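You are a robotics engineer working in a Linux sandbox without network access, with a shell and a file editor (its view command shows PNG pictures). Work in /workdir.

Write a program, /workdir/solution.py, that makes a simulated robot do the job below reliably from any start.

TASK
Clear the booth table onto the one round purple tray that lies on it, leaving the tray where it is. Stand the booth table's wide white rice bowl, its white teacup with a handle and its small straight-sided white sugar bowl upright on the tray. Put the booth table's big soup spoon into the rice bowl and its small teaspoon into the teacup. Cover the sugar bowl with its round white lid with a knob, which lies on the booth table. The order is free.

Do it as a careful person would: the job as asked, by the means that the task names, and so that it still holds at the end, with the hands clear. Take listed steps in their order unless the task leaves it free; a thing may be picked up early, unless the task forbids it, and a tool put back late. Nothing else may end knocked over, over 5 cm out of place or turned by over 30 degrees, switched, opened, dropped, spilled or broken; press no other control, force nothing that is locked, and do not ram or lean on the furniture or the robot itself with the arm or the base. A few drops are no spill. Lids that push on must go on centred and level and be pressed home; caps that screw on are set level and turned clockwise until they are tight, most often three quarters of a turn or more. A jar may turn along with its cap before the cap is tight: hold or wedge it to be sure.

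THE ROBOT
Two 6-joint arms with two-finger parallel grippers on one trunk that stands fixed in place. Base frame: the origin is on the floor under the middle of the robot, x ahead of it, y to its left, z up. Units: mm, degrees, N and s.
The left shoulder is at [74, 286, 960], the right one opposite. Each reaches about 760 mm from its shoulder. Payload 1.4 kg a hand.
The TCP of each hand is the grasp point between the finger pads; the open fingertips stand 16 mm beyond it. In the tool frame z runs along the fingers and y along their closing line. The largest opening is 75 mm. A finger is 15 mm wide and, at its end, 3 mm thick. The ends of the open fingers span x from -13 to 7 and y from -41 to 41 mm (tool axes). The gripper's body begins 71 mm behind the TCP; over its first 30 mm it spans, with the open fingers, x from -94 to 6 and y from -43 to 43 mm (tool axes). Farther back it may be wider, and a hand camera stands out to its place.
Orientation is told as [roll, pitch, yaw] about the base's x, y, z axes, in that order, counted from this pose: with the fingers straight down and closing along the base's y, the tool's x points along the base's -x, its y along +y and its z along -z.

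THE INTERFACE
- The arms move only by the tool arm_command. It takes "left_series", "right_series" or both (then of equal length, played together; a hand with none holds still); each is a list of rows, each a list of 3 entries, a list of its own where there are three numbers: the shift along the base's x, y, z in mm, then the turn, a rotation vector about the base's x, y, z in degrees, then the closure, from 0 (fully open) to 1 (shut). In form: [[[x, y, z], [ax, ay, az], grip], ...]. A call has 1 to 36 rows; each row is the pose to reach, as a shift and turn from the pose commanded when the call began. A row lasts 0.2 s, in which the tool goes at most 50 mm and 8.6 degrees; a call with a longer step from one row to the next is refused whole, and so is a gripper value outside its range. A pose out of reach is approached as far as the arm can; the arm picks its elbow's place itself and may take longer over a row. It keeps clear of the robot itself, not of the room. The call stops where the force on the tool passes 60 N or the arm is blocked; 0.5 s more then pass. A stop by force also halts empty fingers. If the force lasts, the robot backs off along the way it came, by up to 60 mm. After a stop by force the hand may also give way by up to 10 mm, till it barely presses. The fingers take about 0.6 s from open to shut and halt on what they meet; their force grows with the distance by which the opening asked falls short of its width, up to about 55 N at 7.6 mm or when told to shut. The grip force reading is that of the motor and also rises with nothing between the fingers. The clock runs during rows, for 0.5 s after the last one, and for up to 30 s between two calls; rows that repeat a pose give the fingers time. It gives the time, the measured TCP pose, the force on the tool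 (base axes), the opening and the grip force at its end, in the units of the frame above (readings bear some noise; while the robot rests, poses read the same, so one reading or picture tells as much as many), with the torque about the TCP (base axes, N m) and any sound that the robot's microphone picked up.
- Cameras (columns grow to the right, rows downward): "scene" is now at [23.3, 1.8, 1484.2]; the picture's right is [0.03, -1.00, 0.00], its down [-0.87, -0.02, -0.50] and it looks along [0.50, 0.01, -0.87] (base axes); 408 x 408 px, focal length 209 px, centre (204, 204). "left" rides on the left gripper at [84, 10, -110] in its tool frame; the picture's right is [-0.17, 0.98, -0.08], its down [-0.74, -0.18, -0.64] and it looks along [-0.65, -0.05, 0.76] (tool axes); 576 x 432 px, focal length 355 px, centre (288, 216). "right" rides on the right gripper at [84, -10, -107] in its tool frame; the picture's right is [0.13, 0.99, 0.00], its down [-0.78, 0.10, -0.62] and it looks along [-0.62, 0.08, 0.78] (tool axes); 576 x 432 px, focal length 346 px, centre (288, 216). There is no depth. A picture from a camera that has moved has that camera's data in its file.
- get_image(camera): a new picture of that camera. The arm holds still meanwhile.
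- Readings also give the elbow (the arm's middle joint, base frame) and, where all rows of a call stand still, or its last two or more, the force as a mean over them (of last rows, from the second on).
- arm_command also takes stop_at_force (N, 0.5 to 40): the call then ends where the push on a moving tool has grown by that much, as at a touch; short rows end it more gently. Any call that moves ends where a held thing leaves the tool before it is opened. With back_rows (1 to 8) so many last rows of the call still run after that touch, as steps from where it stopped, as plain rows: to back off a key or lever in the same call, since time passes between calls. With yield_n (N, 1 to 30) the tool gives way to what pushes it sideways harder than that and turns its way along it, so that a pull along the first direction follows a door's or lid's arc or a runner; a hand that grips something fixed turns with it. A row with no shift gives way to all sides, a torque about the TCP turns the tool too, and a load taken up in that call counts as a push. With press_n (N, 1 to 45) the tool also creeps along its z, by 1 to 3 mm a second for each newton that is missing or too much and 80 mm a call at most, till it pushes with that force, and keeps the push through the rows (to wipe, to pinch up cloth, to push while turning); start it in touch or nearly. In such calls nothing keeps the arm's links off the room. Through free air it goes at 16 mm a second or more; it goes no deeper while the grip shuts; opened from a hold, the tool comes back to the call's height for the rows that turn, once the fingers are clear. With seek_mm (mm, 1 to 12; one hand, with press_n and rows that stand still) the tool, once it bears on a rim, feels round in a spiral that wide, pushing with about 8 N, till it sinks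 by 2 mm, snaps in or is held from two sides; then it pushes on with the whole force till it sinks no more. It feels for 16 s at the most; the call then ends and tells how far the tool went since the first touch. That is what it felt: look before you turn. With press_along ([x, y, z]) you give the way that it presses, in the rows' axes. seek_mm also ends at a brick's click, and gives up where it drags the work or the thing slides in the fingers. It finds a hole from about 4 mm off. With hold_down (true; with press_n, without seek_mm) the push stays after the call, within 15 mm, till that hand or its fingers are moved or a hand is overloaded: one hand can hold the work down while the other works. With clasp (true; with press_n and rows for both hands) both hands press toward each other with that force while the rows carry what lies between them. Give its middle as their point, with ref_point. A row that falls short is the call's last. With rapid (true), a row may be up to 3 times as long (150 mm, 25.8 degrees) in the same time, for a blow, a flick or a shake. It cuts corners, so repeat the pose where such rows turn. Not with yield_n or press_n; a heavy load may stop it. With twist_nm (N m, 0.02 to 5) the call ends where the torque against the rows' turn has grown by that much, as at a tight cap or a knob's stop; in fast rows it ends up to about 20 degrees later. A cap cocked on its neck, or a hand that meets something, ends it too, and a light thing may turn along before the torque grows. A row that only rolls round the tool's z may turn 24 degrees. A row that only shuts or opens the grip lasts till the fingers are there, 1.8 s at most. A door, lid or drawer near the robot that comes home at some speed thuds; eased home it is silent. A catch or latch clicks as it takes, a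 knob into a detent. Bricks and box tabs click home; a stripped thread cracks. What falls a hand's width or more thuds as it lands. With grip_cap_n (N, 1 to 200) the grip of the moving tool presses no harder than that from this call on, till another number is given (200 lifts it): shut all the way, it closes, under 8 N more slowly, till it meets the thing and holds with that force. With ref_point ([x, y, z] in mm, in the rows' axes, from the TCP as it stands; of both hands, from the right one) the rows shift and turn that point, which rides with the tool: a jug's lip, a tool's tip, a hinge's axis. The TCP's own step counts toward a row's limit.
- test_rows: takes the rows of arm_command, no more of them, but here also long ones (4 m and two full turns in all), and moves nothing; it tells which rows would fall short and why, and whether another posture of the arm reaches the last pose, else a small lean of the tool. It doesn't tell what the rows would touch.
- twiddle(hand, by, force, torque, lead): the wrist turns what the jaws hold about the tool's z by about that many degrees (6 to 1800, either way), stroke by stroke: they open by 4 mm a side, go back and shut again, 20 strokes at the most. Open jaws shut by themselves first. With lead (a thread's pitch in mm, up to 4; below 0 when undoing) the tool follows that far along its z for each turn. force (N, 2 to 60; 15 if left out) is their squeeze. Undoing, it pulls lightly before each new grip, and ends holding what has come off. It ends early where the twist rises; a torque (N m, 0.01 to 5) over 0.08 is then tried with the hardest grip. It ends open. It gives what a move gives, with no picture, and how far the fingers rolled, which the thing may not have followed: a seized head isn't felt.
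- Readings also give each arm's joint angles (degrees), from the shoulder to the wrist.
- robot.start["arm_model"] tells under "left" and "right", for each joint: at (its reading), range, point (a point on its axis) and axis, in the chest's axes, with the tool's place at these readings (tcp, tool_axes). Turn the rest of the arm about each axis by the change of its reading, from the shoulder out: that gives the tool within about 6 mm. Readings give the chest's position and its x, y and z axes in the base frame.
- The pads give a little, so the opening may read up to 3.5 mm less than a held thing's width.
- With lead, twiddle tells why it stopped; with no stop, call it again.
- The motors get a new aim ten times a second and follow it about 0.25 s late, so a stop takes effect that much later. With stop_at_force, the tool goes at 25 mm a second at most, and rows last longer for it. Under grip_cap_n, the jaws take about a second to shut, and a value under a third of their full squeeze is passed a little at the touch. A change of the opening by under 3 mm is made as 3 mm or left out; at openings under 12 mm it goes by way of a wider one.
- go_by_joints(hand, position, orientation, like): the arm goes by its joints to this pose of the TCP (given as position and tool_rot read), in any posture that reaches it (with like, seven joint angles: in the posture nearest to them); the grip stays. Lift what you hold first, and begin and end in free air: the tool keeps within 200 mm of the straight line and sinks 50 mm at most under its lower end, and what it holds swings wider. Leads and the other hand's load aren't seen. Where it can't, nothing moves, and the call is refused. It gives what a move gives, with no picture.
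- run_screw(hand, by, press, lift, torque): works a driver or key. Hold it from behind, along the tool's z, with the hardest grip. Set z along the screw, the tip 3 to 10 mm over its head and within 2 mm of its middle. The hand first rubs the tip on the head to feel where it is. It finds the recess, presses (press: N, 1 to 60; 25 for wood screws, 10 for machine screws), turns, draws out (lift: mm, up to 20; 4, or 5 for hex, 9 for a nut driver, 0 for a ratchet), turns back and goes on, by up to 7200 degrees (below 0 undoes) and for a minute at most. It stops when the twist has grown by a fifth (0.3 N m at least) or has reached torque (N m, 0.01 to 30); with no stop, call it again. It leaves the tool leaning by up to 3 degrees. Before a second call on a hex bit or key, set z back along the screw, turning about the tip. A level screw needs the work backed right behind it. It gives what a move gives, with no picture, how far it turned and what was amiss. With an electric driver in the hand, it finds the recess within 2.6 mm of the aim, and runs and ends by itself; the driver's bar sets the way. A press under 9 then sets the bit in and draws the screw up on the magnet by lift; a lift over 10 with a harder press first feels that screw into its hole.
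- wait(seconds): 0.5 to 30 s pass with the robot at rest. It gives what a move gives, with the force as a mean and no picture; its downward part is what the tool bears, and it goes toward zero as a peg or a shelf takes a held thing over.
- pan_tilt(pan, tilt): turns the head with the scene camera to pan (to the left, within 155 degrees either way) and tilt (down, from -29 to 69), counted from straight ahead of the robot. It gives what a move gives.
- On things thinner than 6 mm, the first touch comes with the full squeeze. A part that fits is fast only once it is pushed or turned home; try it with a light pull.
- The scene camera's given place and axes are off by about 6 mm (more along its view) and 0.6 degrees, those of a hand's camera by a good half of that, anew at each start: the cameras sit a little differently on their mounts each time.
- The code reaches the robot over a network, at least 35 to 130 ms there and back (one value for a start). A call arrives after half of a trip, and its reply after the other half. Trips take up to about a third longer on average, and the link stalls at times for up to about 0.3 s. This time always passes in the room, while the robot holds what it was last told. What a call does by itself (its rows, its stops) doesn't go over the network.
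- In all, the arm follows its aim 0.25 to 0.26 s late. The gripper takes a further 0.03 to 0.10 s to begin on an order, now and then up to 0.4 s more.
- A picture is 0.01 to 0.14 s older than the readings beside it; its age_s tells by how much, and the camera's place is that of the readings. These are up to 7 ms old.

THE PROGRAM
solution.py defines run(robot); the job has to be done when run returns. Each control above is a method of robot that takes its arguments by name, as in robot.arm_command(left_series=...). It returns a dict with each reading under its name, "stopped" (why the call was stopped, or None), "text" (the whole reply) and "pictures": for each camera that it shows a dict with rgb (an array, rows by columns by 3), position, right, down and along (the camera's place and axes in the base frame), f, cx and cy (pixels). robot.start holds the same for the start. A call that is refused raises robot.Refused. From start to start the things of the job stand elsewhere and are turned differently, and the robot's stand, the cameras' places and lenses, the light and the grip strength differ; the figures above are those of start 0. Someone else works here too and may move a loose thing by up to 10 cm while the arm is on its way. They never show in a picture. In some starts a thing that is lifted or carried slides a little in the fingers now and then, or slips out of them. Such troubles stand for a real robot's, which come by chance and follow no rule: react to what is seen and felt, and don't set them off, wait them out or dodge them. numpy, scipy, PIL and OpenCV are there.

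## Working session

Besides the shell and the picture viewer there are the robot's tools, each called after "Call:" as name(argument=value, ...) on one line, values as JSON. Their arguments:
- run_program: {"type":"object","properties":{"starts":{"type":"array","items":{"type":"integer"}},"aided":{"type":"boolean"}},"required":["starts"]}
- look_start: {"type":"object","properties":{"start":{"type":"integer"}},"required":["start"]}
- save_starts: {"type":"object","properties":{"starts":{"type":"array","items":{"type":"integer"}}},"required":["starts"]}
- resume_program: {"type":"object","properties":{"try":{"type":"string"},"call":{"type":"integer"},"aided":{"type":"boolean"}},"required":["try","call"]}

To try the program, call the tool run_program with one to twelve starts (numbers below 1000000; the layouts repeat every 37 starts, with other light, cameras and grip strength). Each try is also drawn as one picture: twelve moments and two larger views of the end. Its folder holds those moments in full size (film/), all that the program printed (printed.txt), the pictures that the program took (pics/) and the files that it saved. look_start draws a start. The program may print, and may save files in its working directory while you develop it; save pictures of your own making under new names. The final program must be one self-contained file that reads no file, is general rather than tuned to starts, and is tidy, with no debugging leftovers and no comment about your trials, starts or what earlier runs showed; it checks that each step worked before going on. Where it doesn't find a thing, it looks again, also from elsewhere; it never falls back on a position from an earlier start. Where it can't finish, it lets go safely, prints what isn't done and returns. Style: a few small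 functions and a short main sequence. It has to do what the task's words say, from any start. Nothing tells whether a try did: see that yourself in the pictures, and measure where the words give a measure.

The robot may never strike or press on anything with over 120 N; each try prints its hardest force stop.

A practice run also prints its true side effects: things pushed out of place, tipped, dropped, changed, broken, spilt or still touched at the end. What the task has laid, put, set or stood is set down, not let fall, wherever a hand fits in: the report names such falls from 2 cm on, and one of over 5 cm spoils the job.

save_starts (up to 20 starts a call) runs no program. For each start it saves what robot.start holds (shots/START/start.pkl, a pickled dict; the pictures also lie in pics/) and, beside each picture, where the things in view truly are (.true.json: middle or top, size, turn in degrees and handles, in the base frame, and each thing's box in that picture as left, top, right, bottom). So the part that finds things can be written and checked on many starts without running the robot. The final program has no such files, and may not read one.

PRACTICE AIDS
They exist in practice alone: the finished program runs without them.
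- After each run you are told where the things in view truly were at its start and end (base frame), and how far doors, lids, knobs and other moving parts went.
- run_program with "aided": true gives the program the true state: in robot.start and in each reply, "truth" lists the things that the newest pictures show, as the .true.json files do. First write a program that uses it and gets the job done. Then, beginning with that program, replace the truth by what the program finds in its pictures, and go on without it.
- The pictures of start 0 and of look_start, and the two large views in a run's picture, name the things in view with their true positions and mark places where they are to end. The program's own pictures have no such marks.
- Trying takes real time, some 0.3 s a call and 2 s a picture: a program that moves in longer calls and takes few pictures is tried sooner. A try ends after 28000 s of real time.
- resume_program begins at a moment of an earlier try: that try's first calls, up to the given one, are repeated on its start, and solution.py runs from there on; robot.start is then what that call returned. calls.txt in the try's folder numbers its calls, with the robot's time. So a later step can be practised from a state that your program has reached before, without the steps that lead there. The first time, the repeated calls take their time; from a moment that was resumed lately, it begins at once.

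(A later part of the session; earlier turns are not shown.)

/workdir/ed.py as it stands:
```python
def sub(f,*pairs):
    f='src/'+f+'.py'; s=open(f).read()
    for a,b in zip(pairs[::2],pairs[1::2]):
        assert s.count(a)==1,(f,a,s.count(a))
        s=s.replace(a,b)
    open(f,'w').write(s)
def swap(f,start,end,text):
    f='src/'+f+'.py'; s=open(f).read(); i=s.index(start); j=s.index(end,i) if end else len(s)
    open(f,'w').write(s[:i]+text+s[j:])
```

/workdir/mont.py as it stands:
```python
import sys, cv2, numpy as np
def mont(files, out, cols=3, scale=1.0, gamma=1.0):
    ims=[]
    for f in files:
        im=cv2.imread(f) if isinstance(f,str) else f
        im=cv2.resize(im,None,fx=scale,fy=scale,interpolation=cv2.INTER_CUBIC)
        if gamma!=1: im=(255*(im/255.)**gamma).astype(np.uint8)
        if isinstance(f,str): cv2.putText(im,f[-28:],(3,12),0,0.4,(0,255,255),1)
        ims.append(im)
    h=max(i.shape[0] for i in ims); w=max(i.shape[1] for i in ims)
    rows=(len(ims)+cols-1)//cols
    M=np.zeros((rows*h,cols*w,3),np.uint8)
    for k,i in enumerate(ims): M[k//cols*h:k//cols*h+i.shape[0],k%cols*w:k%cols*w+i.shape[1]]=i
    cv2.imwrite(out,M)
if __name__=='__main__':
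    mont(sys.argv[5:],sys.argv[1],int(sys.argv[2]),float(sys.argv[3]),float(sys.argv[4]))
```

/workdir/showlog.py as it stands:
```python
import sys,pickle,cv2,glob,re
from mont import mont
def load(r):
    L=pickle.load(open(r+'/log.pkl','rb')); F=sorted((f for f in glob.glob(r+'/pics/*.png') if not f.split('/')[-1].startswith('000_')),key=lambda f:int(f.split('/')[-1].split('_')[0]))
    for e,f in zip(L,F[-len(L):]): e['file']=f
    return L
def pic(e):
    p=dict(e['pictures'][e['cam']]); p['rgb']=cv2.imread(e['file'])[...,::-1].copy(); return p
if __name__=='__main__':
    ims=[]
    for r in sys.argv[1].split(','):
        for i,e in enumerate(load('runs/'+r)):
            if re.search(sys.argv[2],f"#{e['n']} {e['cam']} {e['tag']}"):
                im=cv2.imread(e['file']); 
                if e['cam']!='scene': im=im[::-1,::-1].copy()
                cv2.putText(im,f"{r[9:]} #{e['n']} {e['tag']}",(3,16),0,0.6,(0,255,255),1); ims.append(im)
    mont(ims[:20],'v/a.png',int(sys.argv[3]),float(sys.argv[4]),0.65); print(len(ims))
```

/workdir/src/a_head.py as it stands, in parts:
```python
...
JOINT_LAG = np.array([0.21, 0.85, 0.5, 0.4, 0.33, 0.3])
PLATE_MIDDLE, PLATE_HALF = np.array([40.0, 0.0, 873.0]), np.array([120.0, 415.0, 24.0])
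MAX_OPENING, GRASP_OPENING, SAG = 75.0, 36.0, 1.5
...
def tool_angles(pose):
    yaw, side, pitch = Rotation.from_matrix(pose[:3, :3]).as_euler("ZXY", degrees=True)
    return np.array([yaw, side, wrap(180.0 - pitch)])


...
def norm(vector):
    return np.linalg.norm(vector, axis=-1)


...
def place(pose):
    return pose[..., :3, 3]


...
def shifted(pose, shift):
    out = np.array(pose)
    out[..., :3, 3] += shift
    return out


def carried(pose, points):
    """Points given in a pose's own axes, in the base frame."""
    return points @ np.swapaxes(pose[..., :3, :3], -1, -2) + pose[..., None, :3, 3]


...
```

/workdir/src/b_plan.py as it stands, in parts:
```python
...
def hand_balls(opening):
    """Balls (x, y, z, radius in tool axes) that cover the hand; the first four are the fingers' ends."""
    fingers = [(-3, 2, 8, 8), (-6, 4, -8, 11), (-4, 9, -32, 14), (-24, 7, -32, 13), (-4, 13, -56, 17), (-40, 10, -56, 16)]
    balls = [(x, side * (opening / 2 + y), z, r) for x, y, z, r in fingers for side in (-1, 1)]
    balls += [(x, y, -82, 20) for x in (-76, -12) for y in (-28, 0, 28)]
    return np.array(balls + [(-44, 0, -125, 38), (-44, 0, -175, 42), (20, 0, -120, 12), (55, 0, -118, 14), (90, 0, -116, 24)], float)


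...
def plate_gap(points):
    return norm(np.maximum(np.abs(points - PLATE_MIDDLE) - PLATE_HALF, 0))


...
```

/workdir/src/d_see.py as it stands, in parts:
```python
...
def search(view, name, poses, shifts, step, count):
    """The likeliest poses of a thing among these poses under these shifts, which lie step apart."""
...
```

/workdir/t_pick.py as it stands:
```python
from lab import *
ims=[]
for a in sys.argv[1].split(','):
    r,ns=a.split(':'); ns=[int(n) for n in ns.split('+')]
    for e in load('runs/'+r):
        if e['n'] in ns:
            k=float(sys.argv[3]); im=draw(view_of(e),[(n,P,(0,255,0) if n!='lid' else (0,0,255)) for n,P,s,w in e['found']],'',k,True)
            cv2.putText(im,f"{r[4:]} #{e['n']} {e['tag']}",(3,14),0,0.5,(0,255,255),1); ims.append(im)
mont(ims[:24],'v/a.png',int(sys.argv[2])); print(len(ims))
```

```bash
cd /workdir && cat > t_body.py <<'E'
from lab import *
from scipy.optimize import least_squares
O=pickle.load(open('runs/019_start0/probe.pkl','rb')); P=[];H=[]; other=Counter()
for h,path,t in O:
    m=re.search(r"\(row (\d+): the arm would meet the robot's body; short by ([\d.]+) mm and ([\d.]+)",t)
    if m and int(m[1])>2 and float(m[2])<9: P.append(shifted(path[int(m[1])-2],(float(m[2]),0,0))); H.append(h)
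    else: other[re.sub(r'[\d., ]+',' ',t)[:90]]+=1
print(len(P),other); P=np.array(P)
B=hand_balls(36); G=plate_gap(carried(P,B[:,:3]))-B[:,3]; g=G.min(1); k=G.argmin(1)
print(np.percentile(g,[0,5,25,50,75,95,100]))
for j in np.unique(k): print(B[j],(k==j).sum(),np.percentile(g[k==j],[0,50,100]))
for i in np.argsort(-g)[:25]: print(H[i][0],place(P[i]),tool_angles(P[i]),'%.0f'%g[i],B[k[i]])
E
python3 t_body.py
```

```text
257 Counter({"right hand would fall short: row (row : the arm would meet the robot's body; short by mm a": 65, "left hand would fall short: row (row : the arm would meet the robot's body; short by mm an": 56, 'every row is in reach': 47, 'left hand would fall short: row (row : joint at its end ( is at the shoulder); short by mm': 7, 'right hand would fall short: row (row : joint at its end ( is at the shoulder); short by m': 6, "right hand would fall short: row (row : the arm can't take that pose from this posture; sh": 2})
[-20.5 -13.1   6.4  20.   24.3  32.1  43.1]
[ -3. -20.   8.   8.] 1 [13.1 13.1 13.1]
[-6. 22. -8. 11.] 2 [23.3 25.4 27.4]
[ -4. -27. -32.  14.] 11 [18.9 25.2 31.5]
[ -4.  27. -32.  14.] 7 [21.3 26.4 36.6]
[-24. -25. -32.  13.] 1 [30.1 30.1 30.1]
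[ -4. -31. -56.  17.] 13 [14.7 23.  38.6]
[ -4.  31. -56.  17.] 18 [13.5 21.8 27.9]
[-40.  28. -56.  16.] 3 [13.2 14.3 17. ]
[-76. -28. -82.  20.] 36 [ 6.6 22.  36.7]
[-76.  28. -82.  20.] 28 [10.6 22.6 35.8]
[-12. -28. -82.  20.] 13 [17.  22.7 37.4]
[-12.  28. -82.  20.] 3 [20.8 21.6 24.6]
[ -44.    0. -125.   38.] 4 [1.7 6.4 6.6]
[ -44.    0. -175.   42.] 20 [-11.2  14.9  43.1]
[  55.    0. -118.   14.] 1 [-7.5 -7.5 -7.5]
[  90.    0. -116.   24.] 96 [-20.5   1.7  38.7]
r [ 217.9 -206.4  752.6] [-87.1 -12.3 -49. ] 43 [ -44.    0. -175.   42.]
r [ 213.6 -159.9  754.7] [ 72.9  -0.  -49.9] 39 [  90.    0. -116.   24.]
r [ 193.8 -285.2  791.9] [-33.3   0.  -44.3] 39 [ -4. -31. -56.  17.]
r [ 228.9 -313.7  756.2] [-94.7 -13.4 -19.3] 37 [-12. -28. -82.  20.]
r [ 211.1 -170.6  771.3] [-69.7   0.  -46.7] 37 [-12. -28. -82.  20.]
l [259.  247.6 754.5] [-119.3  -21.1  -18.9] 37 [-76. -28. -82.  20.]
l [202.8 207.8 807.2] [ 39.5   0.  -45.5] 37 [ -4.  27. -32.  14.]
r [275.8 -97.6 773.8] [127.4  28.2 -33.7] 36 [-76.  28. -82.  20.]
r [ 205.8 -163.6  763.5] [-65.1   0.  -49. ] 35 [  90.    0. -116.   24.]
l [200.5 -22.1 755.3] [-95.9 -25.5  37.1] 33 [-12. -28. -82.  20.]
r [ 202.8 -304.   777.8] [-62.2  -0.6 -46.2] 33 [ -4. -31. -56.  17.]
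l [256.2 150.5 774.9] [-108.8  -13.   -37.1] 33 [ -44.    0. -175.   42.]
r [ 218.9 -241.1  776.1] [-78.7   0.  -48.1] 33 [-12. -28. -82.  20.]
r [252.6 -91.8 780.7] [105.3   7.2 -29.3] 32 [-76.  28. -82.  20.]
r [ 252.  -297.   775.5] [107.7  18.4 -44.2] 32 [ -44.    0. -175.   42.]
r [ 202.6 -255.3  806.9] [-44.1 -22.1 -26.3] 32 [ -4. -27. -32.  14.]
r [ 205.3 -112.4  811.6] [-53.1 -27.2 -17.5] 31 [ -4. -27. -32.  14.]
l [195.3 151.3 795.8] [ 33.9   0.  -35.1] 30 [  90.    0. -116.   24.]
l [206.9  -9.4 797.4] [-125.2  -22.6   42.5] 30 [-24. -25. -32.  13.]
r [ 187.7 -243.9  752. ] [ 48.5  20.7 -30.6] 30 [  90.    0. -116.   24.]
l [208.  291.1 807. ] [-62.2 -10.8 -47.2] 30 [ -4. -27. -32.  14.]
r [195.6 -71.3 792. ] [-37.9  -0.4 -36.8] 30 [  90.    0. -116.   24.]
r [273.  -99.1 798. ] [117.1  17.7 -42.6] 29 [ -44.    0. -175.   42.]
l [238.6 124.5 798.2] [-104.   -24.5  -21.6] 29 [-76. -28. -82.  20.]
l [215.8  64.3 756.9] [-94.9 -10.7  42.9] 29 [-76. -28. -82.  20.]
```

```bash
cd /workdir && cat >> t_body.py <<'E'
print('----')
def gapf(x,P):
    b=x[3:].reshape(-1,3); pts=carried(P,np.column_stack([b[:,0],0*b[:,0],b[:,1]]))
    return (norm(np.maximum(np.abs(pts-PLATE_MIDDLE-(0,0,x[2]))-PLATE_HALF-(x[0],0,x[1]),0))-b[:,2])
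rng=np.random.default_rng(0)
for nb in (2,3,4,5):
    best=None
    for t in range(25):
        x0=np.r_[0,0,0,(np.column_stack([np.linspace(-20,-44,nb),np.linspace(-20,-190,nb),np.linspace(50,65,nb)])+rng.normal(0,10,(nb,3))).ravel()]
        r=least_squares(lambda x:np.r_[gapf(x,P).min(1),x[:3]*FIX],x0,loss='cauchy',f_scale=2) if (FIX:=float(sys.argv[1])) else 0
        if best is None or r.cost<best.cost: best=r
    g=gapf(best.x,P); print(nb,best.x[:3],best.x[3:].reshape(-1,3).tolist().__repr__()[:0],best.x[3:],np.bincount(g.argmin(1)),np.percentile(g.min(1),[0,2,10,50,90,98,100]))
E
python3 t_body.py 0.3 | sed -n '/----/,$p'; python3 t_body.py 100 | sed -n '/----/,$p'
```

```text
----
2 [104.   18.5  -0.2]  [ 27.3 -92.9   0.  -28.1 -95.8  -0. ] [207  50] [-0.  -0.  -0.  -0.   0.   0.   0.1]
3 [  1.   -1.  -44.5]  [-17.  -12.8  54.4 -17.7 -62.9  69.3 -69.6 -64.2  68.8] [ 42 144  71] [-33.6 -21.3  -6.3  -0.1   1.9  10.2  39.5]
4 [  6.4  -0.5 -44.5]  [ -17.1  -11.9   48.8  -18.1  -62.4   63.9  131.9 -114.1    0.   -69.6  -63.4   63.4] [ 42 137   8  70] [-33.3 -21.1  -5.8  -0.1   1.9   3.7  17.1]
5 [  2.   -0.5 -44.9]  [ -17.2  -11.6   53.1  -17.7  -62.9   68.3   44.6 -101.    35.7  -69.6  -63.9   67.8  -38.1 -167.9   17.1] [ 42 136   9  70] [-33.6 -21.3  -6.3  -0.1   1.9   4.3  22.1]
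----
2 [-0.  0. -0.]  [-13.7 -71.7  71.3 -71.2 -93.9  69.3] [182  75] [-37.5 -19.6 -10.3   0.3  10.3  18.5  36.2]
3 [-0.  0. -0.]  [-14.1 -45.8  70.  -15.2 -89.8  70.2 -69.  -91.5  69.9] [90 95 72] [-32.7 -20.5 -11.6  -0.3   7.7  17.5  34. ]
4 [-0.  0. -0.]  [-69.3 -91.8  69.9 -13.5 -70.9  70.1 -14.9 -41.7  69.4 -17.4 -97.6  68.4] [70 99 52 36] [-36.7 -21.8 -10.6  -0.2   7.5  17.1  36.2]
5 [-0.  0. -0.]  [-15.2 -42.1  69.5 -13.5 -71.6  70.2 -34.2 -65.9  57.2 -69.1 -91.7  69.9 -17.2 -97.6  68.5] [53 97  0 71 36] [-36.7 -21.8 -10.6  -0.2   7.7  16.9  36. ]
```

```bash
cd /workdir && sed -i '/^print(.----.)/,$d' t_body.py && cat >> t_body.py <<'E'
print('----')
def gapf(x,P):
    b=x[3:].reshape(-1,3); pts=carried(P,np.column_stack([b[:,0],0*b[:,0],b[:,1]]))
    return (np.hypot(np.maximum(pts[...,0]-x[0],0),np.maximum(np.maximum(pts[...,2]-x[2],x[1]-pts[...,2]),0))-b[:,2])
x0=np.array([160,804,852,-17,-12,54,-17,-63,69,-70,-64,69,-44,-140,55.])
r=least_squares(lambda x:np.r_[gapf(x,P).min(1),0.05*(x-x0)],x0,loss='cauchy',f_scale=1); print(r.x); G=gapf(r.x,P); g=G.min(1)
for i in np.argsort(g): 
    if abs(g[i])>4: print(H[i][0],place(P[i]),tool_angles(P[i]),'%.0f'%g[i],G[i].argmin(),carried(P[i],np.array([(84,0,-110.)]))[0])
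E
python3 t_body.py | sed -n '/----/,$p'
```

```text
----
[ 161.4  804.5  851.1  -17.2  -14.8   54.5  -16.7  -62.    68.6  -70.9  -63.5   68.2  -41.3 -170.7   34.8]
l [171.6  -0.1 779.1] [-2.2  0.  -6.9] -34 1 [101.4   2.5 898.3]
l [173.9  92.  780.3] [-5.4  0.  -8.1] -31 1 [106.5  98.4 901.1]
r [ 153.2 -282.3  757. ] [  2.6   0.  -30.8] -31 1 [ 137.5 -283.   894.5]
r [171.8 -82.6 773.3] [ -5.8   0.  -13.5] -28 1 [116.2 -76.9 899.9]
l [173.2 134.1 777.2] [  7.    6.6 -13.6] -25 1 [119.7 112.8 903.1]
r [ 177.  -111.8  778.9] [-12.7   1.5 -14.7] -22 1 [ 124.2 -103.4  906.6]
r [169.3  18.7 772.1] [  8.8  -0.  -22.6] -22 1 [134.4  13.3 905.9]
l [164.  135.1 762.9] [-18.6   7.6 -37.1] -20 1 [157.6 118.1 900.1]
r [181.2 117.5 767. ] [-33.2  22.7 -34.5] -17 1 [146.1  76.7 894.6]
r [ 178.9 -213.   797.8] [ 14.8 -15.2 -28.2] -16 0 [ 148.6 -184.1  929.7]
r [183.   11.6 801. ] [ 15.1   0.  -14.9] -16 1 [132.   -2.2 928.9]
l [233.1  50.4 778.2] [-139.9    0.    30.9] -15 2 [331.5 133.2 829.3]
l [190.4 -56.3 785.7] [ 31.2   0.  -15.7] -12 1 [146.7 -82.9 914.3]
r [ 198.  -207.2  794.9] [-33.2   0.   -7.3] -12 1 [ 140.  -169.2  914.6]
r [ 182.7 -156.1  823.9] [ -6.   -0.  -30.1] -11 0 [ 165.2 -154.2  961.2]
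l [191.6 247.5 787.2] [-30.9   0.  -16. ] -10 1 [148.4 273.4 916.1]
l [193.   48.  786.8] [-34.3   0.  -15.8] -10 1 [151.   76.6 915.6]
l [194.5 109.5 773.6] [-37.4  20.4 -29.1] -10 1 [149.7  83.7 902. ]
l [180.6 119.6 761.5] [-29.8   0.  -31. ] -9 1 [167.2 127.3 899.1]
r [ 202.8 -134.   785.7] [-38.8   0.   -6.1] -9 1 [146.8 -89.  904. ]
r [ 189.  -141.   788.2] [-28.3   0.  -19.3] -9 1 [ 151.1 -120.6  919.7]
r [ 187.1 -299.9  808.3] [-16.1  -7.8 -19.9] -8 0 [ 152.  -271.3  939. ]
l [175.6 124.  773.4] [ 24.9   0.  -42. ] -7 0 [185.7 128.7 911.3]
r [ 193.5 -129.9  770.5] [-38.    0.  -20.8] -7 1 [ 162.3 -105.5  903.1]
r [205.9 -21.4 777.3] [-43.1  10.8 -16. ] -7 1 [152.6  -4.6 903.9]
l [220.7  -8.6 779.3] [-120.6   -5.5   37. ] -7 2 [291.7 104.2 816.5]
r [220.7 111.  793.1] [111.3  11.3  18.2] -7 2 [276.4  10.3 870. ]
r [266.1  34.8 766.2] [136.7  -0.    9.8] -6 2 [340.  -34.8 860.2]
r [ 233.5 -220.6  751. ] [ 89.2 -24.5 -42.5] -6 1 [ 176.6 -207.4  876.5]
l [197.8 125.7 753.4] [ 42.9   0.  -19.2] -6 1 [166.2  96.3 884.9]
r [ 288.6 -271.2  797.5] [135.2   7.6 -30.9] -6 2 [ 312.6 -269.2  933.8]
r [229.8  94.8 779.4] [121.2   0.   37. ] -5 2 [298.8 -19.2 816.7]
r [245.  137.8 758.8] [ 79.6 -18.3  17.2] -5 1 [199.8  31.5 835.1]
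l [200.5 134.  799.5] [-42.8   0.  -16.1] -5 1 [163.6 168.2 928.4]
r [247.3 -93.3 753.3] [106.8   0.  -24. ] -5 2 [ 256.5 -123.8  888. ]
l [252.9   9.6 812.8] [-98.   22.4 -15.1] -5 2 [211.9  68.3 931.2]
r [270.  -17.9 856.3] [118.8 -12.5 -44.6] -5 2 [235.6 -16.9 990.4]
l [208.8 -30.6 822.6] [-104.2  -16.1   19.5] -5 0 [257.6  76.6 895.3]
l [247.7 314.8 829.4] [-97.3  25.4 -26. ] -4 2 [193.4 349.2 952. ]
r [ 192.4 -230.   800.3] [ 28.4   0.  -23.2] -4 0 [ 162.7 -246.1  934.5]
l [251.5 -70.4 826.4] [-100.3   21.5  -25.1] -4 2 [207.9 -32.6 952.2]
l [280.2  75.3 763.7] [-131.3    0.   -12.4] -4 2 [318.7 119.1 889.2]
l [193.  192.7 761.9] [-41.5   0.  -28.3] -4 1 [176.6 207.2 898.6]
r [ 202.6 -255.3  806.9] [-44.1 -22.1 -26.3] 4 0 [ 219.1 -200.   932.8]
l [206.3 251.5 801.3] [-62.5 -26.3   5.9] 4 0 [202.1 356.2 891.7]
r [ 213.6 -159.9  754.7] [ 72.9  -0.  -49.9] 4 1 [ 222.4 -131.2  889.8]
r [ 206.7 -237.3  800.4] [-58.  -19.7 -19.3] 4 0 [ 221.6 -177.4  924.3]
l [202.8 207.8 807.2] [ 39.5   0.  -45.5] 4 0 [218.  220.3 944.2]
r [ 205.3 -112.4  811.6] [-53.1 -27.2 -17.5] 5 0 [224.8 -39.1 927.4]
l [252.7   4.  777.6] [-55.    6.1  25.4] 11 1 [176.6 101.  840.5]
r [ 221.5 -136.5  787.6] [-44.  -29.8  15.6] 13 1 [170.9 -30.  859.9]
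r [ 266.7 -328.5  755. ] [46.7  0.  41.9] 17 1 [ 173.4 -427.4  780.9]
r [ 254.3 -241.4  766.3] [-55.9  -3.8  21.7] 24 1 [ 191.6 -140.4  837.3]
l [244.4 -39.2 761.5] [-37.  -21.8  13. ] 30 1 [178.9  51.1 843.4]
r [ 266.1 -157.4  756.6] [-43.1   0.   11.3] 39 1 [190.2 -86.3 847.9]
```

```bash
cd /workdir && python3 - <<'E'
from ed import *
sub('a_head','np.array([40.0, 0.0, 873.0]), np.array([120.0, 415.0, 24.0])','np.array([40.0, 0.0, 827.0]), np.array([122.0, 415.0, 25.0])')
E
sed -i '/^print(.----.)/,$d' t_body.py; python3 t_body.py | head -32 | cut -c1-120; python3 t_pick.py 018_start47:129+162+183+124+127+179+122+148+203 3 1
```

```text
257 Counter({"right hand would fall short: row (row : the arm would meet the robot's body; short by mm a": 65, "left han
[-14.2  -0.7  13.8  17.7  19.   25.7  32.5]
[ -3. -20.   8.   8.] 19 [ 9.2 17.1 19.2]
[-3. 20.  8.  8.] 14 [11.2 17.1 19.6]
[ -6. -22.  -8.  11.] 3 [17.6 17.7 17.8]
[-6. 22. -8. 11.] 3 [ 9.8 18.8 18.8]
[ -4. -27. -32.  14.] 12 [ 4.4 13.  16.3]
[ -4.  27. -32.  14.] 12 [ 5.1 14.5 20.1]
[-24. -25. -32.  13.] 1 [20.8 20.8 20.8]
[-24.  25. -32.  13.] 3 [18.8 20.1 20.6]
[ -4. -31. -56.  17.] 40 [ 2.1 17.9 22.8]
[ -4.  31. -56.  17.] 37 [ 4.9 18.2 21.1]
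[-40. -28. -56.  16.] 3 [25.3 27.6 27.7]
[-40.  28. -56.  16.] 3 [23.3 28.6 28.8]
[-76. -28. -82.  20.] 36 [10.2 20.4 32.5]
[-76.  28. -82.  20.] 28 [ 9.1 19.  27.4]
[-12. -28. -82.  20.] 5 [15.8 17.  18.1]
[-12.  28. -82.  20.] 5 [ 9.2 17.6 20.4]
[ -44.    0. -175.   42.] 5 [-9.5 -9.2 16.1]
[  90.    0. -116.   24.] 28 [-14.2   4.3  18.9]
l [ 250.1 -123.7  781.3] [-122.1    0.    20.1] 33 [-76. -28. -82.  20.]
l [233.1  50.4 778.2] [-139.9    0.    30.9] 30 [-76. -28. -82.  20.]
r [229.8  94.8 779.4] [121.2   0.   37. ] 29 [-40.  28. -56.  16.]
l [261.2 149.6 791.9] [-120.1    0.     4.5] 29 [-76. -28. -82.  20.]
r [222.5 -62.1 775.1] [103.3  16.3  10.4] 29 [-40.  28. -56.  16.]
l [243.4 -88.7 787.8] [-102.2    0.     7.2] 28 [-76. -28. -82.  20.]
l [237.8  40.3 780. ] [-98.2   0.   14.3] 28 [-76. -28. -82.  20.]
l [231.5  23.6 778.8] [-114.3    0.    35.1] 28 [-40. -28. -56.  16.]
l [246.8 -34.1 759.2] [-130.7  -10.2   17.4] 28 [-76. -28. -82.  20.]
l [252.3  73.2 807. ] [-108.3   17.8   27.1] 28 [-40. -28. -56.  16.]
r [242.8 149.3 752.1] [118.1   0.   32.1] 27 [-76.  28. -82.  20.]
l [242.9 177.2 771.2] [-111.4   -9.7    6.8] 27 [-76. -28. -82.  20.]
9
```

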